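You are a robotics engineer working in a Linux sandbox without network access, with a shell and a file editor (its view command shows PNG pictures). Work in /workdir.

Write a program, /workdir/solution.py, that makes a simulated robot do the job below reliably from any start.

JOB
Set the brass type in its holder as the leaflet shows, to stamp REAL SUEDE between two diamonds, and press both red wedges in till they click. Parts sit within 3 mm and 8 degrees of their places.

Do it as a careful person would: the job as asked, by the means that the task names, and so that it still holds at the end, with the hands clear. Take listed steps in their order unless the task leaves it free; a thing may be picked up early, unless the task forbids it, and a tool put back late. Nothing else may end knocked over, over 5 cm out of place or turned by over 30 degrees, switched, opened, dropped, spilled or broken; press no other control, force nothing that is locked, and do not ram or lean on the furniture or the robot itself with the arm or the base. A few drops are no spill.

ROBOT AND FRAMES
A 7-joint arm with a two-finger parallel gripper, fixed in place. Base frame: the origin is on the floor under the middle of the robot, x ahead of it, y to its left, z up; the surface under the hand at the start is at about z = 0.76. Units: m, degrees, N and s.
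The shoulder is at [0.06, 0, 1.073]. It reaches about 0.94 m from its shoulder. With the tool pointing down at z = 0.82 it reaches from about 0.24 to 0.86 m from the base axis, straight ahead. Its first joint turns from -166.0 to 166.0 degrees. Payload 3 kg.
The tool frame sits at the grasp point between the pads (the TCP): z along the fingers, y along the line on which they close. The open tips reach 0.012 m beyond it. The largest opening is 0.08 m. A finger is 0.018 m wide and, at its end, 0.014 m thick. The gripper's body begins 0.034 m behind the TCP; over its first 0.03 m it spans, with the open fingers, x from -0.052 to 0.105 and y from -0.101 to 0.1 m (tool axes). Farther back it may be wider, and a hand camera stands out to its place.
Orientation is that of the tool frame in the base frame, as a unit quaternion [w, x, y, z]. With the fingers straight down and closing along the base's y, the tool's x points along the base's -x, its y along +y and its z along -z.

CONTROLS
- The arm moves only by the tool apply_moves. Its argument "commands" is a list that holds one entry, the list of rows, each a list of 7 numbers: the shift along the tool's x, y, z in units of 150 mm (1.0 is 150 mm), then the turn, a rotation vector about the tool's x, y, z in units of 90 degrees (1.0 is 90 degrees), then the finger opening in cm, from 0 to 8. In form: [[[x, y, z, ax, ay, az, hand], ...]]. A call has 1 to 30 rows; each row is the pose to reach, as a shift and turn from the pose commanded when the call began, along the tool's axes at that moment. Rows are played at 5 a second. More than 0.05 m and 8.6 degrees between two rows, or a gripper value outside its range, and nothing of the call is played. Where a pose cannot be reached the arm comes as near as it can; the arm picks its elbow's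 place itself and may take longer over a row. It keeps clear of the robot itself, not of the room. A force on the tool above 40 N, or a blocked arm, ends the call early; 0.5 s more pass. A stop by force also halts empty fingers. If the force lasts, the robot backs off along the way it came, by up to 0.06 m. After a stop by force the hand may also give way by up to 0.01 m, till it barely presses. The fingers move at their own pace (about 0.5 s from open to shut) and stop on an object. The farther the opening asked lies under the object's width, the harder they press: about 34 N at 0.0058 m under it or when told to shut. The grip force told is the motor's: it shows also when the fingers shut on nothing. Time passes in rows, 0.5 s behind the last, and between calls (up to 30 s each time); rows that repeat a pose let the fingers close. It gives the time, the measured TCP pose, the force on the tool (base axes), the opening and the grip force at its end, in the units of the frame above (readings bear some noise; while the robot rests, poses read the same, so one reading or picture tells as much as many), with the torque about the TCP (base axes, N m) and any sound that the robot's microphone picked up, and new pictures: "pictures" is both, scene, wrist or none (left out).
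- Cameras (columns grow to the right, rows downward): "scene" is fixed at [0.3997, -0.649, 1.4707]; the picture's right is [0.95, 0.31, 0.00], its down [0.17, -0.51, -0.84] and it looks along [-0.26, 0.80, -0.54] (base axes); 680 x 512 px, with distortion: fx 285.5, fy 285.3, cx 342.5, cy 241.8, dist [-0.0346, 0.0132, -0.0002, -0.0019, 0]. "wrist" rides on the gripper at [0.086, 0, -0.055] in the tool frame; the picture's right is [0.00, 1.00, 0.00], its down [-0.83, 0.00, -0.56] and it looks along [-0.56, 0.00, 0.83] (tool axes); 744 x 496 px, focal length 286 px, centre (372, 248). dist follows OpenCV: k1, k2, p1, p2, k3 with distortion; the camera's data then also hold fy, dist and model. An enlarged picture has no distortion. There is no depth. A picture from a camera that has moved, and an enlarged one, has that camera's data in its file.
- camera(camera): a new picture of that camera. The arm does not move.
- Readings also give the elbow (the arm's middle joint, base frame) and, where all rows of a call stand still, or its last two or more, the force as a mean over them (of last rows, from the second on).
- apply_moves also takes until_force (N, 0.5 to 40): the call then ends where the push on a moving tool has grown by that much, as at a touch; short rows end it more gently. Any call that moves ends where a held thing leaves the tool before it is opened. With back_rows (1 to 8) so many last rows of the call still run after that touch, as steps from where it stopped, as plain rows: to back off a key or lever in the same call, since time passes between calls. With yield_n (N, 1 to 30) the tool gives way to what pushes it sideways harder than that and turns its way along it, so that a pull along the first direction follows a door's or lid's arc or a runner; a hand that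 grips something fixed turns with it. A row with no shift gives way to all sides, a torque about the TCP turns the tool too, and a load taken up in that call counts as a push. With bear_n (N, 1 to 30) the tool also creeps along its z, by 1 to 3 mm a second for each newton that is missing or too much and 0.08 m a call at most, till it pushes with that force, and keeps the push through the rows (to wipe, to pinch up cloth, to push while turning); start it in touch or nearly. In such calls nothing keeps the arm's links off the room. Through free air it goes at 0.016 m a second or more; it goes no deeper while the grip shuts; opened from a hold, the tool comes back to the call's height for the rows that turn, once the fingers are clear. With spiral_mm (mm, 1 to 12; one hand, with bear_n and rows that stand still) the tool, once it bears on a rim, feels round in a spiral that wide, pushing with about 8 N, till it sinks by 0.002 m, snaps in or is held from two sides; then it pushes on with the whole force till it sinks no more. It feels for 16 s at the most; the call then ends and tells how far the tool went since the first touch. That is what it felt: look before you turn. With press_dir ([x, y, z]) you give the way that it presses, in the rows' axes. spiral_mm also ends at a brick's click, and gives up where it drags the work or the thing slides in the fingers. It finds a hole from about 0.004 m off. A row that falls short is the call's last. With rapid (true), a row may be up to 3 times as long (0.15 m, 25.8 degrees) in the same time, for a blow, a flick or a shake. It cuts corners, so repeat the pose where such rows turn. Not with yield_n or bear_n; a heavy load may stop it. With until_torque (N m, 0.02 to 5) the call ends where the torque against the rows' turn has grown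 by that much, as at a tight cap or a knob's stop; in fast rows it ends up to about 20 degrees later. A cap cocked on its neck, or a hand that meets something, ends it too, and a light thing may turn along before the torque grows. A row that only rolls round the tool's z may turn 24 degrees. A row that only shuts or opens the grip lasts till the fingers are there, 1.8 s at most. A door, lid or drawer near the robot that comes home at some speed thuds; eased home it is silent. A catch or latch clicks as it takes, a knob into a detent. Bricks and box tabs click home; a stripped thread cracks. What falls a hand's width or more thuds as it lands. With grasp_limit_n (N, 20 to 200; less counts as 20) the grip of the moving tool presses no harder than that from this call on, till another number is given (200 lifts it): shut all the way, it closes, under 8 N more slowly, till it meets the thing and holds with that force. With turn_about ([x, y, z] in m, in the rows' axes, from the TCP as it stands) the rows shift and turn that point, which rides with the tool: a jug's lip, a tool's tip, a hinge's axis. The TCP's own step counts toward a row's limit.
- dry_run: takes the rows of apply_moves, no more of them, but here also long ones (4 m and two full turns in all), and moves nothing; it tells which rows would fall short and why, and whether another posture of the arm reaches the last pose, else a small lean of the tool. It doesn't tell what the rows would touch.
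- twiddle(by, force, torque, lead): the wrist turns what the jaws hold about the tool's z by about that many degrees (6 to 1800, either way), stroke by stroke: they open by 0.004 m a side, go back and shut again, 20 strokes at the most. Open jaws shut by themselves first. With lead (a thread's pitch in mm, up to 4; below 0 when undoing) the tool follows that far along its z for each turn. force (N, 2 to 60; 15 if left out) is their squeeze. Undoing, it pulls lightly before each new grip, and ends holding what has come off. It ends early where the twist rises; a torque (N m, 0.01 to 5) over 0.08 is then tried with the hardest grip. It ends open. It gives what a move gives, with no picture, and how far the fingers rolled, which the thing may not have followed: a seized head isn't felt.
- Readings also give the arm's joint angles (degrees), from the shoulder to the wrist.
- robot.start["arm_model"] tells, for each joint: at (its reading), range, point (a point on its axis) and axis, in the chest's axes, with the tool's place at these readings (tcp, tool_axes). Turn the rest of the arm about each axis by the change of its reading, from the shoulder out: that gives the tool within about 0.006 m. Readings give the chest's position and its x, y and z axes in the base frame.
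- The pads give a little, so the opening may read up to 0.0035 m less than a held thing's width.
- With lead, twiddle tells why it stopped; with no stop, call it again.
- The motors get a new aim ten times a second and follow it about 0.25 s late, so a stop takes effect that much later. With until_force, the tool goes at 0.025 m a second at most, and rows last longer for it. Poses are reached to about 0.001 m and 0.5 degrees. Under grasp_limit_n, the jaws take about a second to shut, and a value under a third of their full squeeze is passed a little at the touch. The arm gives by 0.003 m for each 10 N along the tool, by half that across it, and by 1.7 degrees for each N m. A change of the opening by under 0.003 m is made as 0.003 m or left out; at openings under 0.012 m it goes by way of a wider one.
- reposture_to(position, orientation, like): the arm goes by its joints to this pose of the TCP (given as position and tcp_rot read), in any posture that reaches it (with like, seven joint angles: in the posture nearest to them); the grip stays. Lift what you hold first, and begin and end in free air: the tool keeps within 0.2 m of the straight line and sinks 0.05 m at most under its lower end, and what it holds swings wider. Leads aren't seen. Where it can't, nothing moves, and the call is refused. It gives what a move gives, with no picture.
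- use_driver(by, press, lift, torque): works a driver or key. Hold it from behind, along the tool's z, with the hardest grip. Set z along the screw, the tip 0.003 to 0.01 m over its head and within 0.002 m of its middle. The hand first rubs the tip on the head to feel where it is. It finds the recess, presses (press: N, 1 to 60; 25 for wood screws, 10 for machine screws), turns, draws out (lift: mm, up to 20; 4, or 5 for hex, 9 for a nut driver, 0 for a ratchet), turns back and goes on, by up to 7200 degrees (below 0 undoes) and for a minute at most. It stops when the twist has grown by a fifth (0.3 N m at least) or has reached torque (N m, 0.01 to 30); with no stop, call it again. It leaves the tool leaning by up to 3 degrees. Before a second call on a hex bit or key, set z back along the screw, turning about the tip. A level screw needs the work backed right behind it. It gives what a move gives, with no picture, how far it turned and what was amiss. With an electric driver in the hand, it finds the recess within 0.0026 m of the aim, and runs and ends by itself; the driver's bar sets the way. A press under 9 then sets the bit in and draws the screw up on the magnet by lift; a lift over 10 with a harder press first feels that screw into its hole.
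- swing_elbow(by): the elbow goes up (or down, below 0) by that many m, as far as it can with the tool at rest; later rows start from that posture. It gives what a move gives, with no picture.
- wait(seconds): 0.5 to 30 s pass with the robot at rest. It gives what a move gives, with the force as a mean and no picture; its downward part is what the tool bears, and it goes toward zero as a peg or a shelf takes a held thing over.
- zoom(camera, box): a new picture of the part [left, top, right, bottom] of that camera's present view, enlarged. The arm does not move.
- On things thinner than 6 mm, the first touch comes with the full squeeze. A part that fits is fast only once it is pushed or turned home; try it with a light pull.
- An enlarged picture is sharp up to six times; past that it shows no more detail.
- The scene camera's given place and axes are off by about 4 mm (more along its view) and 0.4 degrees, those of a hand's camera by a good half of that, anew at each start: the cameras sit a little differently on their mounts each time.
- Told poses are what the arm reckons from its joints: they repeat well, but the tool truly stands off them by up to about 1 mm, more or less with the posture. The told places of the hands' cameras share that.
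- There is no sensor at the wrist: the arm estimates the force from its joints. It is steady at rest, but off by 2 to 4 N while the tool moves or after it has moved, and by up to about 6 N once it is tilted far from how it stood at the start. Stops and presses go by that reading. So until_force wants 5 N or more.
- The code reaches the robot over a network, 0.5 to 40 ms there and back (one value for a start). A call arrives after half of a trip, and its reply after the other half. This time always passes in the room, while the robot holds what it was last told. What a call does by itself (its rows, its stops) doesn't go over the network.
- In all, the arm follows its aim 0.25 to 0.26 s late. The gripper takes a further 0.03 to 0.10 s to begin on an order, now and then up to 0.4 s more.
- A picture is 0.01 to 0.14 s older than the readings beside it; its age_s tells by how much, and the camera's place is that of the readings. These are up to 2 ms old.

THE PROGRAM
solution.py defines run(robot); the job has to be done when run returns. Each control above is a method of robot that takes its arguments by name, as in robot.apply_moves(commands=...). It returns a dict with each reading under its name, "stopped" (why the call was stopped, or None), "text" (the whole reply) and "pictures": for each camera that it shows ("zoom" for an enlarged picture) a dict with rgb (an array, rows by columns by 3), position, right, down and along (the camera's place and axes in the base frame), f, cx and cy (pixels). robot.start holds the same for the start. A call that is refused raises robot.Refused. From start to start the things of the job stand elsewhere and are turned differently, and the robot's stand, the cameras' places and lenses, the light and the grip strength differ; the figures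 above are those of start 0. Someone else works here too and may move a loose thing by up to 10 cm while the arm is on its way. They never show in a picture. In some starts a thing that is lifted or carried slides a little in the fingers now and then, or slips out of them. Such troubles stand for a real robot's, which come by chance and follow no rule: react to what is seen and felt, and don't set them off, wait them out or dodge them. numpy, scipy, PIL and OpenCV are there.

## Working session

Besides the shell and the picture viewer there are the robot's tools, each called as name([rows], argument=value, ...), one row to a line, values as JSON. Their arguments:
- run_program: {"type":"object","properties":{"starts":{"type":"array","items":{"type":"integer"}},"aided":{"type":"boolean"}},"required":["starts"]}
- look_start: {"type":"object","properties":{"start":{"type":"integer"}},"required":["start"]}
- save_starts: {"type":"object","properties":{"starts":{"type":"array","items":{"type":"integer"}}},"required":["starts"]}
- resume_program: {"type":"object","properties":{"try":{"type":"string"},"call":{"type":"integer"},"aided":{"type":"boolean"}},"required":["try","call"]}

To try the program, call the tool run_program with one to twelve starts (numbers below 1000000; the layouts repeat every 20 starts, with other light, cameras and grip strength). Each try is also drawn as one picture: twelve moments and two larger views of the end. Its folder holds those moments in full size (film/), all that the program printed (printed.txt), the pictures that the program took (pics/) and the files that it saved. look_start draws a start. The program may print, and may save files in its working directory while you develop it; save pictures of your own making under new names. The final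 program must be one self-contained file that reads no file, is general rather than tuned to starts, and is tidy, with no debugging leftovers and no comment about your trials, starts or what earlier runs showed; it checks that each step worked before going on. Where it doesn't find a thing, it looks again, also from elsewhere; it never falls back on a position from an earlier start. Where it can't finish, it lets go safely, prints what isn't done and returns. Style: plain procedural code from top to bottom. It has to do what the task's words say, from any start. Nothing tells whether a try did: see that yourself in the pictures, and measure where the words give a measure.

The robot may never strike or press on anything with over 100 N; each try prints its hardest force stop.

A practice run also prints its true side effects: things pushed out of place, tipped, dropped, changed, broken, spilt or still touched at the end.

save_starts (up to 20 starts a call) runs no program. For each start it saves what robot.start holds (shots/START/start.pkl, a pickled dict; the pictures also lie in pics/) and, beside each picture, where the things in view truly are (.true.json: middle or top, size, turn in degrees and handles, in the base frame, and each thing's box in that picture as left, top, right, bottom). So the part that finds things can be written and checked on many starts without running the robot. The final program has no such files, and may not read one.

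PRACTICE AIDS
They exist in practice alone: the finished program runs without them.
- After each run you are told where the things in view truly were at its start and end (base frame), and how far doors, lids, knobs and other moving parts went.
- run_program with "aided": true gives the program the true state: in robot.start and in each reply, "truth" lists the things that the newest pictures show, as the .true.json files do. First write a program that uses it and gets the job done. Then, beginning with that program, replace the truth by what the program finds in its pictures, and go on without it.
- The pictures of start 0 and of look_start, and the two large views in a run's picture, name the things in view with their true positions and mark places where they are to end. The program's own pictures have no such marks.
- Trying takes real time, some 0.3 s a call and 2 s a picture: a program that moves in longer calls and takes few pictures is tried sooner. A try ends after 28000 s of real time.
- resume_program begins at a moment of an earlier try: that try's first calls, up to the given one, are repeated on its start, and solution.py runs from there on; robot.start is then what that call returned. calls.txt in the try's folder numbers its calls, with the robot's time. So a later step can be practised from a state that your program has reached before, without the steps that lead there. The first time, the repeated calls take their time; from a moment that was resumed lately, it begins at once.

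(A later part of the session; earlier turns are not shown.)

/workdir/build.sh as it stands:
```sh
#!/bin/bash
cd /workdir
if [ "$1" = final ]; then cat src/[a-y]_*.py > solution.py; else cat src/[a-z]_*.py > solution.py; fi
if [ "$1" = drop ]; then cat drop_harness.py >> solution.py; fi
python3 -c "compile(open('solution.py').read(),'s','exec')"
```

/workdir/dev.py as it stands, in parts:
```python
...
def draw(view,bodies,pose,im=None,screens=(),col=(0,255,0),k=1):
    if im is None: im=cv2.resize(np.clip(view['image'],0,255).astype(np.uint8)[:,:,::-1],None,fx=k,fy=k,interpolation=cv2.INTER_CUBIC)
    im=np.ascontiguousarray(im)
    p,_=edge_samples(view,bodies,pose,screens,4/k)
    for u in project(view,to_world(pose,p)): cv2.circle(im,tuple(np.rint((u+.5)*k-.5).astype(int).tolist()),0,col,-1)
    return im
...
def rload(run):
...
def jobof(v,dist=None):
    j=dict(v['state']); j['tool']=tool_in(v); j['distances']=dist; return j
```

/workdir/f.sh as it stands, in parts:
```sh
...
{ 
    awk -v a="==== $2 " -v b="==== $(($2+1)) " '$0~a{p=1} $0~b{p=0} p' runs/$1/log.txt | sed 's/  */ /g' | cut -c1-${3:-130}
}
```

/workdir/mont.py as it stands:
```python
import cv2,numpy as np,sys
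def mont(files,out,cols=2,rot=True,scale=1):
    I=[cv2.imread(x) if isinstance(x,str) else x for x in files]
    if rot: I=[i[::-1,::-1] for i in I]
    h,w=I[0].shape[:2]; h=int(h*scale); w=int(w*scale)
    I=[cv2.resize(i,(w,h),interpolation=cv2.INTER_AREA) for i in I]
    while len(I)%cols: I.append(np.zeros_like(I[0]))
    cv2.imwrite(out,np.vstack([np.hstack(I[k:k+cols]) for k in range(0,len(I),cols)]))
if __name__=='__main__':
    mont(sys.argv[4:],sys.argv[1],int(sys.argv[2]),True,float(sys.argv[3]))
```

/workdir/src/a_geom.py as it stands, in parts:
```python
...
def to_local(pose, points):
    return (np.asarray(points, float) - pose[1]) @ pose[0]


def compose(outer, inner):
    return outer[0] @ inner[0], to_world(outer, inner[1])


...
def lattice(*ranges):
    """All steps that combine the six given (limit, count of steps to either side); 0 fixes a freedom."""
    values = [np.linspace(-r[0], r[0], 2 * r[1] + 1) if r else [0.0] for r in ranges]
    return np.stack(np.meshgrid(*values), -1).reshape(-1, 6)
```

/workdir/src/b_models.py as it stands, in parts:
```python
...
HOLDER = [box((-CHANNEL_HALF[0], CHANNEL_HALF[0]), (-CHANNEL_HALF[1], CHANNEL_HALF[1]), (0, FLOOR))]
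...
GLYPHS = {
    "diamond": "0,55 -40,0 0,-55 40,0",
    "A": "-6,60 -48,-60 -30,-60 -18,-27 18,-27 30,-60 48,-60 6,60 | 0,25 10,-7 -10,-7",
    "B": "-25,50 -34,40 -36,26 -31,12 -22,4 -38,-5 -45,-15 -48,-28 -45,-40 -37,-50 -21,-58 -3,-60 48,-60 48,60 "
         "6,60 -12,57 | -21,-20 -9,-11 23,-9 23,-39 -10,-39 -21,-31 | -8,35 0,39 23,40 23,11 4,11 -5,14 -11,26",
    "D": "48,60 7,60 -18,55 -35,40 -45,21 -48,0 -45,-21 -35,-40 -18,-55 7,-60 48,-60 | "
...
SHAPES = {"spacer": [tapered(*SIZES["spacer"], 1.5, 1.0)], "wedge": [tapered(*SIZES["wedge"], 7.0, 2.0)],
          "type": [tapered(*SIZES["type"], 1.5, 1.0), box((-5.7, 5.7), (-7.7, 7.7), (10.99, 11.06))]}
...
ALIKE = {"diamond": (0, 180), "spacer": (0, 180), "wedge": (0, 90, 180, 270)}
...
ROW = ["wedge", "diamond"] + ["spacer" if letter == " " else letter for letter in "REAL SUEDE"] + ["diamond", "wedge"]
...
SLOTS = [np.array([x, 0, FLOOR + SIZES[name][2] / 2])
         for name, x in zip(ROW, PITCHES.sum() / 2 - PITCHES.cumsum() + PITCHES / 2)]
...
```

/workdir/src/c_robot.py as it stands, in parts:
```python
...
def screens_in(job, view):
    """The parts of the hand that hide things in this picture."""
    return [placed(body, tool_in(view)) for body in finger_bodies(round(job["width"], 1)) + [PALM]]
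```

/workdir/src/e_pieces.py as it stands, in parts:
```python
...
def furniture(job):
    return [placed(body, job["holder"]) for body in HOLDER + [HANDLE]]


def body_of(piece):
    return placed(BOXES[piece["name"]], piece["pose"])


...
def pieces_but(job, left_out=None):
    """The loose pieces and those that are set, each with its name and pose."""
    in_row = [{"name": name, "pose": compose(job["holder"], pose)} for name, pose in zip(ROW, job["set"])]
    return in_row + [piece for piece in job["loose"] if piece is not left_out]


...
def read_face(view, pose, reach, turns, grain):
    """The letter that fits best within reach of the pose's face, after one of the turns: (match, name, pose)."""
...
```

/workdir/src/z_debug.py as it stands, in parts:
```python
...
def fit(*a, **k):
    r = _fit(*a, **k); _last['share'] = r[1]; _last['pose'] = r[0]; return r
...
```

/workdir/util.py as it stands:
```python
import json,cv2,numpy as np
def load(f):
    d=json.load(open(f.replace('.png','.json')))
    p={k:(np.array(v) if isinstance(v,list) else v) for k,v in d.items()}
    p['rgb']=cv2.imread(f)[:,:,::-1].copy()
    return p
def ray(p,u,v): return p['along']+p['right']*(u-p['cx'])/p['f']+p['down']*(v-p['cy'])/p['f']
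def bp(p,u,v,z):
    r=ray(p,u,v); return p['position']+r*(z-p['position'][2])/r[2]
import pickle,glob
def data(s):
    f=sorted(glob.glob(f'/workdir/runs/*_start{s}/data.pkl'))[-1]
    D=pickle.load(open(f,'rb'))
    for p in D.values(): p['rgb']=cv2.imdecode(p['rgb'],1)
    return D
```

```bash
cd /workdir && cat src/z_debug.py; tail -50 runs/029_start103/log.txt | cut -c1-200; cat dev.py
```

```text
import pickle, time as _time, traceback
np.set_printoptions(precision=2, suppress=True, linewidth=220)
_LOG = open('log.txt', 'w', buffering=1); _J = {}; _depth = [0]; _views = []
def _log(*a):
    j = _J.get('job'); t = j['reading']['time'] if j and 'reading' in j else 0
    print('%6.1f %s' % (t, '  ' * _depth[0]), *a, file=_LOG)
def _loc(p):
    j = _J['job']; return to_local(j['holder'], p).round(1) if 'holder' in j else p
def _pc(p):
    if not p: return p
    a = _J['job']['holder'][0].T @ p['pose'][0]
    return '%s%s %s %.2f' % (p['name'], _loc(p['pose'][1]), 'y%.0f' % heading(a[:, 0]) if a[2, 2] > .995 else 'up%s' % a[:, 2].round(1), p.get('score', 0))
def _st(s): return '%s y%.0f p%.0f' % (_loc(s[0]), s[1], s[2])
def _wrap(name, after=None, before=None, nest=False):
    f = globals()[name]
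    def g(*a, **k):
        if a and isinstance(a[0], dict) and 'robot' in a[0]: _J['job'] = a[0]
        if before: _log(name, before(*a, **k))
        _depth[0] += nest; t = _time.process_time()
        try: r = f(*a, **k)
        finally: _depth[0] -= nest
        if after:
            m = after(r, *a, **k); t = _time.process_time() - t
            if m is not None: _log(name, '->', m, '(%.0fs)' % t if t > 3 and not nest else '')
        return r
    globals()[name] = g
_fit = fit; _last = {}
def fit(*a, **k):
    r = _fit(*a, **k); _last['share'] = r[1]; _last['pose'] = r[0]; return r
def _keep(r, job, *a, **k):
    _views.append(dict(r, image=None, time=job['reading']['time'], state={k: (list(v) if isinstance(v, list) else dict(v) if k == 'held' and v else v) for k, v in job.items() if k in ('holder', 'board', 'loose', 'set', 'held', 'width', 'wood', 'leaflet', 'mount')}))
_wrap('look', _keep)
_wrap('note_reading', lambda r, j, rd, *a: ('%s | %s | F%s w%.1f %s' % (rd['stopped'] and rd['stopped'].replace('the force on the tool changed by as much as was asked','TOUCH').split(';')[0], rd.get('heard'), rd['contact_force'], j['width'], _loc(j['tool'][1]))) if rd['stopped'] or rd.get('heard') else None)
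_wrap('calibrate', lambda r, j: _H0.append(j['holder']) or '%s %s %.2f %s' % (j['mount'], j['holder'][1], heading(j['holder'][0][:, 0]), [_loc(h[1]).tolist() for h in j['holder by side']]))
_wrap('scan_room', lambda r, j: [_loc(b['corners'][:3]).tolist() for b in j['leaflet']])
_wrap('survey', lambda r, j, **k: 'v%d n=%d ' % (len(_views), len(j['loose'])) + '; '.join(map(_pc, j['loose'])))
_wrap('set_piece', None, lambda j, i: '==== %d %s' % (i, ROW[i]), True)
_iv = [0]; _inspect = inspect
def inspect(job, piece):
    _iv[0] = len(_views); return _inspect(job, piece)
_wrap('inspect', lambda r, j, p: 'v%d %s' % (_iv[0], _pc(r)))
_wrap('pick', lambda r, j, g: '%s %s %s cost %.1f open %.0f w%.1f' % (r, g['purpose'], _st(g['stop']), g['cost'], g['opening'], j['width']))
_wrap('within_reach', lambda r, j, s: None if r else 'no ' + _st(s))
_wrap('route', lambda r, j, s: None if len(r) < 2 else ' > '.join(map(_st, r)))
_wrap('drag', lambda r, j, g: '%s pull %s' % (_st(g['stop']), j['holder'][0].T @ g['pull']))
_wrap('restore', None, lambda j, h: _pc(h))
_wrap('check_grip', lambda r, j: 'v%d %s %.2f %s pitch %.1f' % (len(_views) - 1, r is not None, _last['share'], j['held']['grip'][1], (np.degrees(np.arctan2(j['held']['grip'][0][0, 2], -j['held']['grip'][0][2, 2])))))
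def _js(j):
    o = unit((j['tool'][1] - SHOULDER) * [1, 1, 0]); return '%s sw %.0f p%.0f' % (np.round(j['reading']['joint angles']).astype(int).tolist(), np.cross(o, np.array(j['reading']['elbow']) * 1000 - SHOULDER)[2], j['pitch'])
_t0 = [0]
def _sb(j): _t0[0] = j['reading']['time']; return _js(j)
_wrap('straighten_arm', lambda r, j: 'MOVED ' + _js(j) if j['reading']['time'] > _t0[0] else None, _sb)
_wrap('reach', lambda r, j, s, **k: None if r or j['reading']['stopped'] else 'SHORT %.1f %s' % (off_by(j, s), _js(j)))
_H0 = []
def _rh(r, j, v):
    return '%s %.2f %s %.2f' % (r, _last['share'], to_local(_H0[0], j['holder'][1]), heading(j['holder'][0][:, 0]))
_wrap('refit_holder', _rh)
_wrap('let_go', None, lambda j, o: '%s F%s' % (_st(stance_of(j['tool'])), j['reading']['contact_force']) + _js(j))
_wrap('park', lambda r, j, *a: '%s %s' % (r, _pc(j['loose'][-1])))
_wrap('insert', lambda r, *a: r if not r else None)
_wrap('sits_in_place', lambda r, j, i, *a, **k: None if len(a) < 2 and r else 'v%d %s %.2f %s' % (len(_views) - 1, r is not None, _last['share'], to_local(j['holder'], _last['pose'][1]) - SLOTS[i]))
_wrap('check_row', lambda r, j: '%s %s' % (r, np.array([p[1][0] - s[0] for p, s in zip(j['set'], SLOTS)]).round(1)))
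_wrap('press_wedge', lambda r, *a: r)
_wrap('note_new_pieces', lambda r, j, v, w, *a: _pc(j['loose'][-1]) if r and j['aim'][1][2] < 1000 else None)
_run = run
def run(robot):
    try: _run(robot)
    finally:
        j = _J['job']; _log('end', len(j['set']))
        pickle.dump((_views, j.get('distances', np.zeros(1)).astype(np.float16)), open('views.pkl', 'wb'))
 523.1    route -> [-191.3  -88.7   68.7] y236 p0 > [-175.   -48.    68.7] y209 p-0 > [-75.  -14.   68.7] y147 p-0 > [-61.3   0.   68.7] y135 p-0 
 527.6    check_grip -> v138 True 0.65 [ 5.1   0.03 13.7 ] pitch -0.2 
 527.6    refit_holder -> True 0.85 [ 1.49 -0.54 -0.06] -45.01 
 533.8    let_go [-60.1   0.2  40.1] y135 p-0 F[3.6, -0.1, 1.1][76, 26, -6, 127, 6, 27, -69] sw 14 p-0
 536.7    sits_in_place -> v140 True 0.82 [-0.66  0.22  0.11] 
 536.7  set_piece ==== 12 diamond
 536.7    straighten_arm [76, 22, -6, 127, 5, 31, -68] sw 12 p-0
 539.0    inspect -> v141 diamond[-189.6   30.    11. ] y-40 1.89 
 547.0    pick -> True move [-190.8   28.5   26.4] y185 p28 cost 2.1 open 22 w11.5 
 548.4    check_grip -> v143 True 0.79 [-4.84 -0.16 14.51] pitch 28.0 
 552.3    let_go [-152.4    2.5   26.5] y180 p28 F[-0.1, -0.7, 0.9][98, 36, -17, 116, -36, 32, -64] sw 65 p28
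 555.6    park -> True diamond[-150.9    4.1   11.1] y-45 0.00 
 555.6    straighten_arm [98, 30, -16, 118, -35, 36, -66] sw 57 p28
 555.6    route -> [-152.3    2.7   68. ] y180 p0 > [-147.7    1.    68. ] y270 p0 
 559.8    inspect -> v145 diamond[-151.     4.7   11. ] y135 1.84 
 567.8    pick -> True set [-147.8    1.6   24.3] y270 p-0 cost 1.1 open 26 w15.5 
 567.8    route -> [-147.8    1.6   68.6] y270 p-0 > [-75.   20.   68.6] y163 p0 > [-74.    0.   68.6] y135 p0 
 572.8    check_grip -> v147 True 0.71 [ 4.95 -0.03 13.17] pitch -0.1 
 572.8    refit_holder -> True 0.75 [ 2.   -0.39 -0.14] -44.70 
 579.3    let_go [-72.4   0.5  39.1] y135 p-0 F[3.3, 0.1, -0.9][76, 27, -5, 126, 5, 27, -68] sw 12 p-0
 581.9    sits_in_place -> v149 True 0.83 [-0.94 -0.06  0.54] 
 581.9  set_piece ==== 13 wedge
 581.9    route -> [-72.  -0. 140.] y135 p-0 > [ -0. -35. 140.] y45 p0 
 585.9    check_row -> [] [-0.7 -0.8 -0.6 -0.4 -0.2  0.1  0.4  0.5  0.7  1.   1.1  0.9  1.1] 
 585.9    straighten_arm [78, 6, -13, 138, 2, 36, 19] sw 8 p0
 585.9    route -> [288.3 -35.4 139.7] y-45 p-0 > [288.3 -35.4  68. ] y-45 p-0 
 591.2    inspect -> v154 wedge[284.3 -34.9  10.2] y-180 1.42 
 599.7    pick -> True set [288.8 -34.9  24.3] y-45 p0 cost 1.7 open 26 w15.4 
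 599.7    route -> [250.  20.  68.] y-16 p0 > [-75.  20.  68.] y125 p0 > [-87.6   0.   68. ] y135 p0 
 605.7    check_grip -> v156 True 0.76 [ 4.94 -0.06 13.21] pitch -0.0 
 605.7    refit_holder -> True 0.64 [ 2.63 -0.93  0.37] -45.38 
 611.9    let_go [-87.3  -0.2  39.7] y135 p-0 F[0.8, 2.1, 1.0][62, 28, 9, 124, -9, 28, -56] sw -25 p-0
 614.7    sits_in_place -> v158 True 0.80 [-1.35 -0.03  1.63] 
 614.7    route -> [-86.6  -0.9 140. ] y135 p-0 > [  0. -35. 140.] y45 p0 
 618.7    check_row -> [] [-0.5 -0.5 -0.3 -0.1  0.2  0.3  0.6  0.8  1.   1.2  1.4  1.6  1.9] 
 618.7    route -> [-84.9   0.  140.2] y135 p0 > [-84.9   0.   78.4] y135 p0 
 623.1    refit_holder -> True 0.78 [1.73 0.07 0.55] -44.91 
 632.5    note_reading -> None | snap | F[0.6, -7.6, 19.4] w0.0 [-85.4   0.6  46.5] 
 635.0    press_wedge -> True 
 635.0  straighten_arm [62, 24, 10, 125, -8, 32, -58] sw -22 p0
 635.0  route -> [-84.9   0.  329.5] y135 p0 > [-250.9 -100.7  329.5] y45 p0 
 645.4  survey -> v171 n=4 B[-157.5 -101.2   11. ] y0 1.81; P[153.5 -36.4  11. ] y-0 1.77; F[239.3 -36.4  11. ] y-0 1.78; O[ 282.2 -102.3   11. ] y-180 1.81 
 645.4  restore P[153.3 -36.   10.4] y-0 1.78
 645.4  restore F[239.2 -36.1  10.4] y0 1.79
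 645.4  restore O[ 282.2 -102.    10.4] y-180 1.81
 645.4  restore B[-156.9 -101.5   10.5] y0 1.82
 645.4  route -> [  0.  -35.  329.5] y45 p0 > [ -0. -35. 140.] y45 p0 
 649.5  sits_in_place -> v172 False 0.45 [0.06 0.9  0.07] 
 649.5  check_row -> [3] [-0.4 -0.4 -0.1 -0.1  0.3  0.2  0.4  0.6  0.9  1.1  1.3  1.6  1.8  0.3] 
 649.5  end 14
import sys,glob,time
for f in sorted(glob.glob('/workdir/src/[a-y]_*.py')): exec(compile(open(f).read(),f,'exec'))
from util import data,load
from mont import mont
def draw(view,bodies,pose,im=None,screens=(),col=(0,255,0),k=1):
    if im is None: im=cv2.resize(np.clip(view['image'],0,255).astype(np.uint8)[:,:,::-1],None,fx=k,fy=k,interpolation=cv2.INTER_CUBIC)
    im=np.ascontiguousarray(im)
    p,_=edge_samples(view,bodies,pose,screens,4/k)
    for u in project(view,to_world(pose,p)): cv2.circle(im,tuple(np.rint((u+.5)*k-.5).astype(int).tolist()),0,col,-1)
    return im
def truth(D):
    T={}
    for p in D.values():
        for t in p['truth']: T[(t['name'],tuple(t['centre']))]=t
    return list(T.values())
def true_holder(D):
    h=[t for t in truth(D) if 'holder' in t['name']][0]
    R=turn(Z,h['yaw']); return R,np.r_[np.array(h['centre'][:2])*1000,769]+R@[0,41,0]
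S=[20,21,22,23,24,25,26,28,29,31,34,35,36,37]
import pickle
MOUNT=pickle.load(open('/workdir/mounts.pkl','rb'))
np.set_printoptions(precision=2,suppress=True,linewidth=200)
def vload(s,run='*'):
    V,T,H,m=pickle.load(open(sorted(glob.glob(f'/workdir/runs/{run}_start{s}/v.pkl'))[-1],'rb'))
    for v in V.values(): v['image']=cv2.imdecode(v['image'],1).astype(np.float32)
    return V,T,H,m
def rload(run):
    import os
    d=sorted(glob.glob(f'/workdir/runs/{run}*'))[-1]
    V,dist=pickle.load(open(d+'/views.pkl','rb'))
    F=[f for f in sorted(glob.glob(d+'/pics/*.png'),key=lambda f:int(os.path.basename(f).split('_')[0])) if 'scene' not in f and not os.path.basename(f).startswith('000_')]
    assert len(F)==len(V),(len(F),len(V))
    class L:
        raw=V
        def __len__(s): return len(V)
        def __getitem__(s,k):
            v=V[k]
            if v['image'] is None: v['image']=cv2.GaussianBlur(cv2.imread(F[k])[:,:,::-1].astype(np.float32),(0,0),0.8); v['file']=F[k]
            return v
    return L(),dist.astype(np.float32)
def jobof(v,dist=None):
    j=dict(v['state']); j['tool']=tool_in(v); j['distances']=dist; return j
```

```bash
cd /workdir && cat > t40.py <<'E'
from dev import *
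V,dist=rload('029_start103')
ims=[]
for k in range(168,len(V)):
    v=V.raw[k]; print(k,round(v['time'],1),round(v['f']))
for k in (159+0,):
    pass
v=V[172]; j=jobof(v)
holder=j['holder']
im=None
for index in range(5):
    name=ROW[index]
    neighbours = [piece for k, piece in enumerate(pieces_but(j)) if k != index]
    screens = furniture(j) + screens_in(j, v) + [body_of(piece) for piece in neighbours]
    pose, share, _ = fit([v], SHAPES[name], compose(holder, (np.eye(3), SLOTS[index])),
                         (2, 0.5, 0.1, 0, 0, 1), lattice((3.5, 12), (0.6, 2), 0, 0, 0, 0), screens, holder[0], 4)
    print(name,share,to_local(holder,pose[1])-SLOTS[index], read_face(v,pose,0.6,(0,180),0.2)[:2], read_face(v,pose,2,(0,180),0.2)[:2])
    im=draw(v,SHAPES[name],pose,im,screens,k=1.5)
im=draw(v,HOLDER,holder,im,(),(0,0,255),k=1.5)
cv2.imwrite('pics/m.png',im)
E
python3 t40.py
```

```text
168 645.4 1717
169 645.4 1717
170 645.4 1718
171 649.5 642
172 649.5 1718
173 649.5 1717
174 649.5 1717
wedge 0.9105682045487283 [-0.36 -0.91  0.03] (0.483558714389801, 'L') (0.531348466873169, 'L')
diamond 0.8502896538175524 [-0.39 -1.27  0.01] (0.9903198480606079, 'diamond') (0.9903198480606079, 'diamond')
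R 0.8027038307743197 [-0.15 -0.57 -0.05] (0.9883540868759155, 'R') (0.9883540868759155, 'R')
E 0.4962208960256215 [0.06 0.91 0.06] (0.2685157060623169, 'L') (0.9843922257423401, 'E')
A 0.730131804444796 [ 0.34 -0.6  -0.04] (0.9862349629402161, 'A') (0.9862349629402161, 'A')
```

View /workdir/pics/m.png

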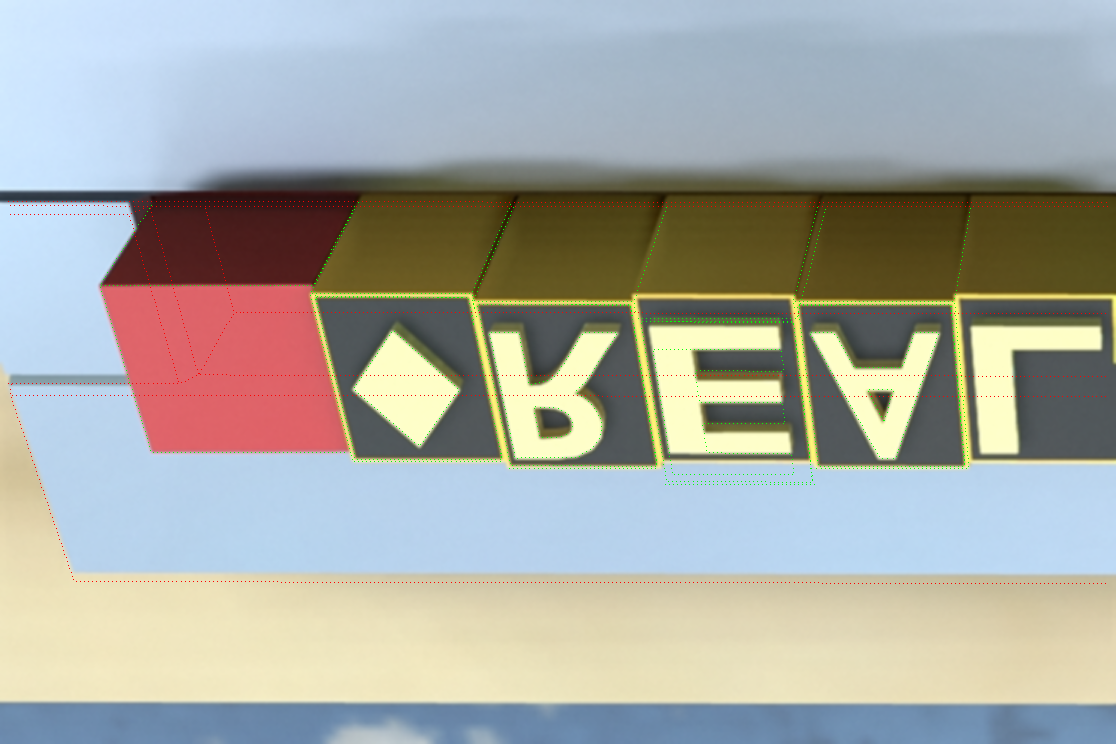

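```bash
cd /workdir && for d in runs/02[6-9]*; do echo -n "${d#runs/} "; grep check_row $d/log.txt | tail -1 | sed 's/.*check_row -> //; s/  */ /g'; done; cat t31.py; python3 t31.py 029 2>&1 | head -40
```

```text
026_start62 None [-0.2 -0.1 -0.2 -0.1 -0.2 -0.2 -0.9 -0.7 -0.5 -0.5 -0.3 -0.1 0.1 0.3] 
026_start64 None [-0.3 -0.1 0.1 0.3 -0.3 -0.1 -0.2 -0.4 -0.2 0. 0.2 0.4 0.6 0.3] 
026_start65 None [-0.2 -0.1 0.1 0.2 0.5 0.6 0.8 1. 0.1 0.3 0.1 0.3 0.5 -0. ] 
026_start66 None [-0.7 -0.3 -0.1 -0.3 -0. 0.2 0.5 0.2 -0.3 -0.4 -0.4 -0.1 0.1 0.5] 
026_start67 None [-0.3 -0.3 -0.1 0.1 0.3 0.4 0.3 0.4 0.7 0.9 1. 1. 1.2 0.2] 
026_start69 None [-0.2 0. 0.2 0.5 0.7 1. 1.2 0.7 0.7 0.9 0.9 1.1 0.7 0.5] 
027_start21 None [-0.9 -0.5 -0.2 -0.1 -0. 0.2 -0.3 -0.1 0.1 0.3 0.4 0.7 0.6 0.3] 
027_start70 None [-0.4 -0.3 -0.1 0.2 0.4 0.6 0.7 0.5 0.2 0.1 0.2 -0.1 0. 0.2] 
027_start73 None [ 0.1 -0.6 -0.8 -0.9 -0.6 -0. 0.2 0.5 0.7 1. 1. 1.2 1.5 1.2] 
027_start75 None [-0.4 -0.1 0. -0.1 -1.2 -1.1 -0.9 -0.7 -0.5 -0.3 -0.1 0.2 0.1 0.3] 
027_start76 None [-0.3 -0. 0.1 -1. -0.7 -0.5 -0.5 -0.4 -0.2 0.1 0.3 0.6 0.8 0.4] 
027_start77 12 [-0.4 -0.2 0. 0.2 -0.1 0.1 0.3 -0.1 0. 0.3 0.4 0.7 -0.8 -0.9] 
027_start98 None [-0.3 -0.2 -0.2 0. 0.2 0.1 0.2 -0.1 -0.1 0.1 0.3 0.5 0.7 0.3] 
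027_start99 None [-0.4 -0.2 -0. 0. -0.3 -0.3 -0.7 -0.6 -0.4 -0.1 -0.4 -0.2 0. 0.2] 
028_start77 [] [-0.4 -0.2 0. 0.3 0.5 0.8 0.8 1.1 1.3 1.5 1.8 1.7 1.7 0.5] 
028_start80 [] [-0.7 -0.8 -1. -0.8 -0.5 -0.3 -0.1 0.1 0.3 0.5 0.7 0.3 0.5 0.2] 
028_start81 [] [-0.8 -1.1 -0.9 -0.6 -0.3 1.2 1.4 1.3 1.5 1.7 1.4 1.7 2. 1.8] 
029_start100 [] [-0.3 0. 0.2 -0.2 -0. -0.2 0.6 0.2 0.4 0.4 0.5 0.6 0.8 0.3] 
029_start101 [] [-0.6 -0.4 -0.6 -0.4 -0.1 0.1 0.2 0.5 0.7 0.6 0.2 0.4 0.6 0.3] 
029_start102 [] [-0.3 -0.2 -0. -0.2 0.1 0.1 0.3 0.2 -0.2 -0. 0.1 0.4 0.5 0.2] 
029_start103 [3] [-0.4 -0.4 -0.1 -0.1 0.3 0.2 0.4 0.6 0.9 1.1 1.3 1.6 1.8 0.3] 
029_start104 [] [-0.3 -0. 0.2 0.4 0.2 0.4 0.6 0.7 -0. 0.2 0.3 0.6 0.7 0.4] 
029_start105 [] [0.7 0.2 0.5 0.7 1. 1.2 1.3 1.6 1.6 1.7 1.2 1.3 1.3 1.5] 
029_start106 [] [-0.2 -0.1 0.1 0.2 0.4 0.5 0.6 0.9 1.1 1.2 1.3 1.6 1.8 0.4] 
029_start107 [] [-0.5 -0.5 -0.4 -0.2 0.1 -0.1 0. 0. -0. 0.2 -0.3 -0.2 -0.1 0.2] 
029_start108 [] [-0.3 -0.3 -0.1 -0. 0. -0.1 0.1 0.3 0.6 0.8 1. 0.6 0.3 0.4] 
029_start109 [] [-0.3 -0.1 0.1 0.3 0.5 0.7 0.9 0.9 -0. 0.2 0.4 0.6 0.8 0.3] 
# seat measurements by hand orientation
import sys,re,glob,numpy as np
for d in sorted(sum([glob.glob(f'/workdir/runs/{a}*') for a in sys.argv[1:]],[])):
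    A={0:[],1:[]}; Zs=[]; G={0:[],1:[]}
    for l in open(d+'/log.txt'):
        w=l.split()
        if len(w)>2 and w[1]=='let_go':
            yaw=float(re.search(r' y(-?\d+)',l).group(1)); z=float(l.split('[')[1].split(']')[0].split()[2])
        if len(w)>2 and w[1]=='sits_in_place':
            v=[float(x) for x in re.findall(r'-?\d+\.\d*',l.split('[')[1])]
            A[int(abs((yaw-135+180)%360-180)<30)].append(v[0]); Zs.append(z)
    print(d[-11:],'y-45',np.round(A[0],1).tolist(),'| y135',np.round(A[1],1).tolist(),'| z %.1f..%.1f'%(min(Zs),max(Zs)))
29_start100 y-45 [-0.0, 0.3, -0.3, 0.0] | y135 [0.4, 0.1, -0.1, -0.1, 0.4, -0.3, -0.3, 0.6, 0.6, -0.6] | z 37.6..40.4
29_start101 y-45 [0.0, -0.8, 0.4, -0.3] | y135 [0.2, -0.2, -0.3, 0.3, -0.0, -0.2, -0.2, 0.1, -0.2, -0.6] | z 37.4..41.0
29_start102 y-45 [-0.2, -0.5, 0.0, -0.4, -0.9, -0.4, -1.0, -0.2, -0.1, -0.0] | y135 [-0.1, -0.2, -1.0, -0.3] | z 38.4..40.2
29_start103 y-45 [-0.6, 0.3] | y135 [-2.0, -0.5, -0.8, -0.1, 0.6, -0.1, -0.8, -0.4, 0.2, -0.7, -0.9, -1.4, 0.1] | z 37.7..40.6
29_start104 y-45 [-0.5, -0.6, 0.1] | y135 [0.5, 0.3, -0.4, -0.3, -0.6, 0.7, 0.1, 0.4, -0.1, 0.4, 0.7] | z 38.1..41.6
29_start105 y-45 [-0.2, -0.0, -0.2, -0.8, -1.0, -0.6, -0.7, -0.5, -0.6, -0.8] | y135 [-0.7, -0.6, -0.2, -0.2] | z 38.0..40.5
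29_start106 y-45 [-0.9, -0.5, -0.7, -0.2, -0.4, -0.4] | y135 [-0.3, -0.4, 1.1, 0.7, 0.3, 0.4, 0.6, 0.4] | z 38.0..40.4
29_start107 y-45 [-0.4] | y135 [0.0, 0.2, 0.1, 0.0, 0.4, 0.2, 0.3, -0.2, -0.0, -0.4, -0.2, -0.4, 0.7] | z 38.0..41.1
29_start108 y-45 [-0.6, 0.3, -0.1, 0.1, -0.0] | y135 [0.0, -0.1, 0.2, 0.4, -0.5, 0.4, 0.2, -0.2, 0.1] | z 38.6..40.6
29_start109 y-45 [-0.6, -0.2, 0.3] | y135 [0.4, 0.2, -0.3, 0.4, 0.6, -0.4, -0.7, -0.7, -0.1, -0.5, -2.7] | z 37.6..39.7
```

```bash
cd /workdir && for s in 103 106 109; do echo "## $s"; grep -E "calibrate|refit_holder|sits_in_place" runs/029_start$s/log.txt | sed 's/  */ /g; s/refit_holder -> True/H/; s/sits_in_place ->/   S/' | cut -c1-150 | paste - - | cut -c1-260; done
```

```text
## 103
 23.1 calibrate -> [-0.44 -0.97 2.82 -0.01 -0.21 0.1 ] [290.97 475.37 768.97] -45.07 [[-0.3, -0.3, 0.3], [-0.1, -0.6, -0.1]] 	 68.2 H 0.76 [-0.69 -0.43 0.25] -44.94 
 77.1    S v39 True 0.81 [-0.6 0.4 1.54] 	 78.3 H 0.68 [-0.26 -0.39 0.29] -44.98 
 105.6 H 0.73 [-0.14 -0.46 0.09] -44.93 	 114.4    S v45 True 0.75 [-2.01 -0.37 0.52] 
 127.6 H 0.69 [-0.08 0.27 0.22] -44.94 	 136.6    S v50 True 0.73 [-0.47 0.13 -0.05] 
 150.0 H 0.75 [ 0.02 -0.35 0.02] -44.90 	 159.1    S v55 True 0.77 [-0.85 -0.11 0.02] 
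 176.0 H 0.69 [-0.31 0.18 0.42] -44.97 	 184.8    S v60 True 0.77 [-0.1 0.12 -0.02] 
 325.5 H 0.73 [-0.55 0.22 0.22] -44.85 	 334.5    S v102 True 0.80 [ 0.32 -0.39 0.21] 
 404.5 H 0.78 [-0.07 -0.2 0.14] -45.18 	 414.0    S v115 True 0.87 [0.6 0.6 0.12] 
 429.8 H 0.85 [ 0.61 -0.16 0.23] -44.93 	 438.6    S v120 True 0.80 [-0.06 -0.14 -0.26] 
 452.4 H 0.84 [ 1.49 -0.26 0.03] -44.96 	 462.3    S v125 True 0.82 [-0.83 -0.41 -0.13] 
 477.7 H 0.86 [1.49 0.09 0.13] -44.94 	 486.6    S v130 True 0.81 [-0.4 -0.45 0.01] 
 502.9 H 0.87 [ 1.49 -0.07 0.31] -44.96 	 511.8    S v135 True 0.79 [ 0.18 -0.53 -0.07] 
 527.6 H 0.85 [ 1.49 -0.54 -0.06] -45.01 	 536.7    S v140 True 0.82 [-0.66 0.22 0.11] 
 572.8 H 0.75 [ 2. -0.39 -0.14] -44.70 	 581.9    S v149 True 0.83 [-0.94 -0.06 0.54] 
 605.7 H 0.64 [ 2.63 -0.93 0.37] -45.38 	 614.7    S v158 True 0.80 [-1.35 -0.03 1.63] 
 623.1 H 0.78 [1.73 0.07 0.55] -44.91 	 649.5    S v172 False 0.45 [0.06 0.9 0.07] 
## 106
 23.0 calibrate -> [ 1.85 -2.76 0.34 -0.04 -0.26 -0.03] [361.69 545.61 768.5 ] -45.17 [[1.5, 0.4, 0.7], [-0.3, 0.2, 0.5]] 	 69.6 H 0.65 [ 0.25 -0. 0.93] -44.69 
 78.3    S v39 True 0.71 [-0.92 0.35 1.54] 	 79.5 H 0.68 [0.26 0.52 0.96] -45.15 
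 107.1 H 0.64 [0.26 0.26 0.8 ] -45.55 	 115.9    S v45 True 0.88 [-0.48 0.45 -0.13] 
 134.4 H 0.75 [0.26 0.41 0.81] -45.09 	 143.6    S v50 True 0.78 [-0.67 0.29 0.04] 
 157.9 H 0.76 [0.26 0.32 0.7 ] -45.12 	 166.8    S v55 True 0.79 [-0.21 -0.3 -0.26] 
 185.7 H 0.72 [0.17 0.42 0.79] -45.08 	 194.4    S v60 True 0.82 [-0.28 0.45 -0.17] 
 229.7 H 0.75 [ 0.26 -0.1 0.75] -45.13 	 238.7    S v69 True 0.81 [-0.39 0.13 -0.11] 
 306.1 H 0.74 [-0.67 0.24 0.67] -45.03 	 315.0    S v82 True 0.91 [-0.42 0.19 -0.25] 
 329.6 H 0.76 [0.39 0.59 0.87] -45.06 	 339.6    S v87 True 0.81 [-0.44 -0.62 -0.31] 
 356.7 H 0.83 [0.74 0.14 0.72] -44.98 	 365.5    S v92 True 0.80 [ 1.12 -0.22 -0.1 ] 
 379.4 H 0.85 [0.74 0.21 0.52] -45.12 	 388.6    S v97 True 0.80 [ 0.73 -0.26 0.04] 
 403.1 H 0.84 [0.74 0.14 0.34] -45.01 	 411.9    S v102 True 0.82 [0.33 0.3 0.01] 
 425.3 H 0.85 [0.74 0.24 0.68] -45.13 	 434.1    S v107 True 0.80 [ 0.4 -0.47 -0.09] 
 469.2 H 0.74 [1.67 0.03 0.58] -44.83 	 478.2    S v116 True 0.85 [0.56 0.51 0.01] 
 523.3 H 0.82 [ 0.9 -0.16 0.32] -45.12 	 532.0    S v129 True 0.90 [0.41 0.1 1.62] 
 540.0 H 0.81 [ 1.19 -0.15 0.54] -45.13 	
## 109
 23.5 calibrate -> [-0.37 -0.22 -3.91 -0.25 -0.1 0.03] [397.9 580.65 768.61] -44.97 [[0.6, -0.2, 0.8], [-0.6, -0.3, -0.4]] 	 72.1 H 0.80 [-0.35 -0.33 0.52] -45.08 
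 80.7    S v40 True 0.79 [-0.56 0.29 1.53] 	 81.9 H 0.72 [-0.34 -0.21 0.36] -45.08 
 109.8 H 0.75 [-0.39 -0.24 0.15] -45.05 	 118.8    S v46 True 0.85 [ 0.42 -0.19 0.07] 
 132.6 H 0.77 [-0.3 -0.15 0.21] -45.03 	 141.6    S v51 True 0.81 [ 0.18 0.38 -0.04] 
 157.4 H 0.77 [-0.54 -0.32 0.16] -45.05 	 166.8    S v56 True 0.84 [-0.32 0.35 0.17] 
 241.3 H 0.81 [-0.33 -0.03 0.59] -45.06 	 250.9    S v69 True 0.82 [-0.15 0.03 -0.01] 
 267.9 H 0.79 [-0.1 -0.21 0.54] -45.09 	 277.0    S v74 True 0.74 [ 0.27 -0.17 0.03] 
 340.5 H 0.80 [ 0.61 -0.15 0.27] -45.04 	 350.2    S v87 True 0.96 [ 0.36 -0.18 0.02] 
 366.5 H 0.84 [ 0.44 -0.13 0.23] -45.02 	 375.8    S v92 True 0.82 [ 0.61 -0.08 0.13] 
 389.8 H 0.86 [ 0.31 -0.05 0.21] -45.03 	 398.8    S v97 True 0.85 [-0.42 -0.48 0.12] 
 413.4 H 0.84 [ 0.31 -0.26 0.23] -45.09 	 422.9    S v102 True 0.83 [-0.69 0.22 -0.01] 
 437.9 H 0.83 [ 0.31 -0.33 0.06] -44.91 	 447.9    S v107 True 0.85 [-0.66 -0.35 0.15] 
 463.4 H 0.86 [ 0.31 -0.2 0.21] -45.03 	 472.9    S v112 True 0.87 [-0.1 -0.35 0.07] 
 506.6 H 0.83 [ 0.13 -0.08 0.1 ] -44.92 	 516.2    S v121 True 0.92 [-0.51 0.21 0.06] 
 540.7 H 0.90 [ 0.23 -0.18 0.28] -45.04 	 549.4    S v130 True 0.56 [-2.66 0.44 2.06] 
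 557.6 H 0.84 [ 0.12 -0.38 0.26] -45.02 	
```

```bash
cd /workdir && cat > t41.py <<'E'
from dev import *
ims=[]
for run,k,index,proud in (('029_start109',130,13,2.0),('029_start103',45,1,0)):
    V,dist=rload(run)
    v=V[k]; j=jobof(v); holder=j['holder']; name=ROW[index]
    neighbours = pieces_but(j)
    screens = furniture(j) + screens_in(j, v) + [body_of(piece) for piece in neighbours]
    im=None
    for lat,col in ((lattice((3.5, 12), (0.6, 2), 0, 0, 0, 0),(0,0,255)),(lattice((3.5, 12), (1.5, 5), 0, 0, 0, 0),(0,255,0)),(lattice((3.5, 12), (1.5, 5), (1,2), 0, 0, 0),(255,0,0))):
        pose, share, _ = fit([v], SHAPES[name], compose(holder, (np.eye(3), SLOTS[index]+proud*Z)),
                         (2, 0.5, 0.1, 0, 0, 1), lat, screens, holder[0], 4)
        print(name,share,to_local(holder,pose[1])-SLOTS[index])
        im=draw(v,SHAPES[name],pose,im,screens,col,k=1)
    ims.append(im)
cv2.imwrite('pics/m.png',np.hstack(ims))
E
python3 t41.py; grep -n "check_row" runs/029_start109/log.txt | cut -c1-160
```

```text
wedge 0.5600257550440256 [-2.66  0.44  2.06]
wedge 0.5600257550440269 [-2.66  0.44  2.06]
wedge 0.856064210532935 [0.78 0.34 1.77]
diamond 0.7468501569099981 [-2.01 -0.37  0.52]
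diamond 0.7468501569110725 [-2.01 -0.37  0.52]
diamond 0.7478082873809999 [-2.03 -0.36  0.5 ]
168: 520.0    check_row -> [] [-0.3 -0.   0.1  0.2  0.5  0.7  0.9  0.8 -0.1  0.2  0.3  0.5  0.1] 
179: 553.2    check_row -> [] [-0.3 -0.1  0.1  0.3  0.5  0.7  1.5  0.8 -0.1  0.1  0.3  0.5  0.6] 
185: 573.7  check_row -> [] [-0.3 -0.1  0.1  0.3  0.5  0.7  0.9  0.9 -0.   0.2  0.4  0.6  0.8  0.3] 
```

View /workdir/pics/m.png

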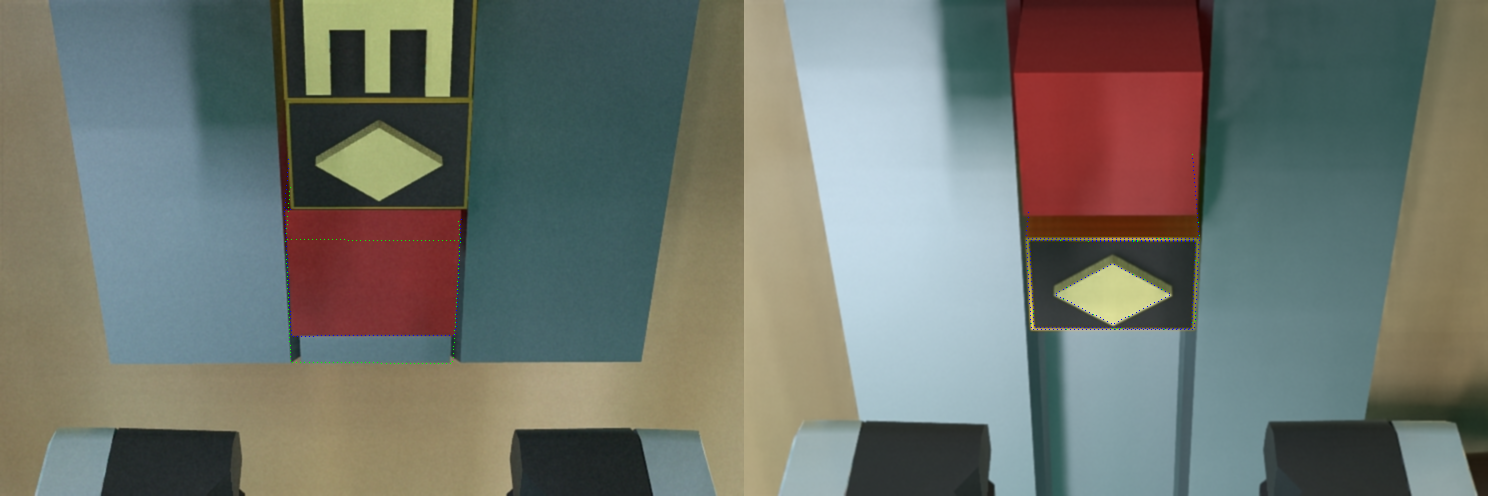

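```bash
cd /workdir && cat > t42.py <<'E'
from dev import *
import re
OLD=lattice((3.5, 12), (0.6, 2), 0, 0, 0, 0); NEW=lattice((3.5, 12), (1.5, 5), (0.8, 1), 0, 0, 0)
def seat(j,index,v,proud,lat):
    name, holder = ROW[index], j["holder"]
    neighbours = [piece for k, piece in enumerate(pieces_but(j)) if k != index or index >= len(j["set"])]
    screens = furniture(j) + screens_in(j, v) + [body_of(piece) for piece in neighbours]
    pose, share, _ = fit([v], SHAPES[name], compose(holder, (np.eye(3), SLOTS[index] + proud * Z)),(2, 0.5, 0.1, 0, 0, 1), lat, screens, holder[0], 4)
    if name in GLYPHS:
        match, read, turned = read_face(v, pose, 0.6, (0,) if name in ALIKE else (0, 180), 0.2)
        share *= match > 0.7 and read == name and turned[0][:, 0] @ pose[0][:, 0] > 0
    return np.r_[share,to_local(holder,pose[1])-SLOTS[index]-proud*Z]
A=[]
for d in sorted(sum([glob.glob(f'/workdir/runs/{a}*') for a in sys.argv[1:]],[])):
    run=d.split('/')[-1]; V,_=rload(run); jobs=[]
    for l in open(d+'/log.txt'):
        w=l.split()
        if len(w)<3: continue
        if w[1]=='set_piece': index=int(w[3])
        if w[1]=='sits_in_place':
            k=int(w[3][1:])
            if len(V.raw[k]['state']['set'])==index: jobs.append((k,index,2.0*(ROW[index]=='wedge')))
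        if w[1]=='check_row':
            ks=[k for k,v in enumerate(V.raw) if abs(v['time']-float(w[0]))<.06][-3:]
            n=len(V.raw[ks[0]]['state']['set'])
            jobs+=[(ks[i//5],i,0.) for i in range(n)]
    last=None
    for k,index,proud in jobs:
        if last is not None and last!=k: V.raw[last]['image']=None
        last=k
        v=V[k]; j=jobof(v); a,b=seat(j,index,v,proud,OLD),seat(j,index,v,proud,NEW); A.append(np.r_[a,b])
        if abs(a[0]-b[0])>.08 or abs(a[1]-b[1])>.5 or min(a[0],b[0])<.5: print(run,k,index,ROW[index],a,b)
A=np.array(A); print(len(A),A.mean(0),A.min(0),A.max(0))
E
timeout 570 python3 t42.py 029 028 027
```

```text
027_start21 265 6 spacer [ 0.63 -0.29  0.44  0.  ] [ 0.91  0.39  0.44 -0.  ]
027_start76 128 13 wedge [ 0.79  0.31 -0.33 -0.36] [ 0.65 -0.69 -0.2   0.54]
027_start77 278 13 wedge [ 0.56 -0.88  0.58  0.25] [0.65 2.41 0.63 0.24]
027_start77 290 12 diamond [ 0.    0.64 -0.69 -0.02] [ 0.    0.66 -0.81 -0.01]
029_start100 118 13 wedge [ 0.66  0.   -0.34 -0.1 ] [ 0.72 -0.54 -0.24  0.46]
029_start103 172 3 E [0.   0.06 0.91 0.06] [ 0.82  0.08 -1.15 -0.  ]
029_start105 177 13 wedge [ 0.64 -0.81 -0.44 -0.16] [ 0.83 -0.5  -1.   -0.47]
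029_start106 92 8 U [ 0.8   1.12 -0.22 -0.1 ] [0.64 1.25 0.12 0.02]
029_start109 130 13 wedge [ 0.56 -2.66  0.44  0.06] [ 0.86  0.78  0.34 -0.23]
029_start109 133 6 spacer [ 0.47  1.51 -0.12  0.04] [ 0.84  0.88 -0.07 -0.02]
1036 [0.82 0.01 0.08 0.02 0.82 0.02 0.07 0.02] [ 0.   -3.22 -1.27 -0.81  0.   -3.22 -1.27 -0.81] [0.97 2.24 1.19 0.54 0.97 2.41 1.19 0.57]
```

```bash
cd /workdir && python3 - <<'E'
p='src/g_job.py'; s=open(p).read()
old='''                         (2, 0.5, 0.1, 0, 0, 1), lattice((3.5, 12), (0.6, 2), 0, 0, 0, 0), screens, holder[0], 4)'''
new='''                         (2, 0.5, 0.1, 0, 0, 1), lattice((3.5, 12), (1.5, 5), (0.8, 1), 0, 0, 0), screens, holder[0], 4)'''
assert old in s; s=s.replace(old,new); open(p,'w').write(s)
E
awk 'length>120' src/[a-y]*.py; ls pics | head -40; cat util.py | head -30
```

```text
m.png
import json,cv2,numpy as np
def load(f):
    d=json.load(open(f.replace('.png','.json')))
    p={k:(np.array(v) if isinstance(v,list) else v) for k,v in d.items()}
    p['rgb']=cv2.imread(f)[:,:,::-1].copy()
    return p
def ray(p,u,v): return p['along']+p['right']*(u-p['cx'])/p['f']+p['down']*(v-p['cy'])/p['f']
def bp(p,u,v,z):
    r=ray(p,u,v); return p['position']+r*(z-p['position'][2])/r[2]
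import pickle,glob
def data(s):
    f=sorted(glob.glob(f'/workdir/runs/*_start{s}/data.pkl'))[-1]
    D=pickle.load(open(f,'rb'))
    for p in D.values(): p['rgb']=cv2.imdecode(p['rgb'],1)
    return D
```

```bash
cd /workdir && python3 - <<'E'
from util import *
D=data(20); print(list(D.keys()))
im=D['leaf']['rgb']; print(im.shape)
cv2.imwrite('pics/m.png',cv2.resize(im[:,:,::-1] if False else im,None,fx=1.4,fy=1.4,interpolation=cv2.INTER_CUBIC))
E
```

```text
['look', 'wide0', 'surv0', 'wide1', 'surv1', 'wide2', 'surv2', 'leaf', 'cal0', 'cal1', 'cal2', 'cal3', 'fing8', 'fing2']
(496, 744, 3)
```

View /workdir/pics/m.png

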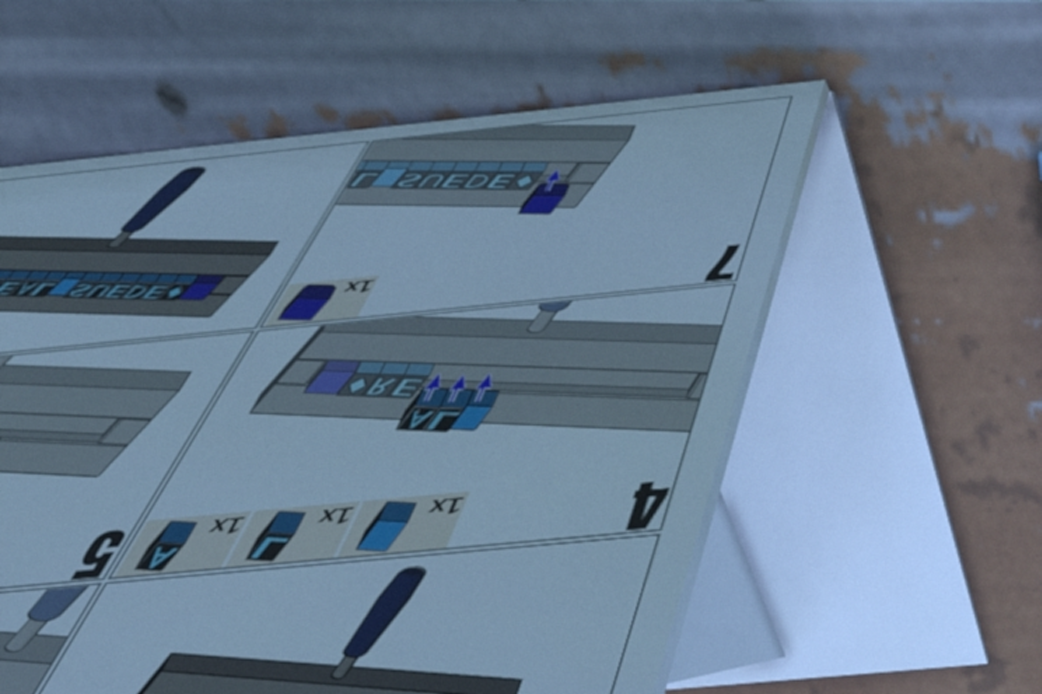

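```bash
cd /workdir && ./build.sh dev && cp solution.py good_v5.py
```

```text
(no output)
```

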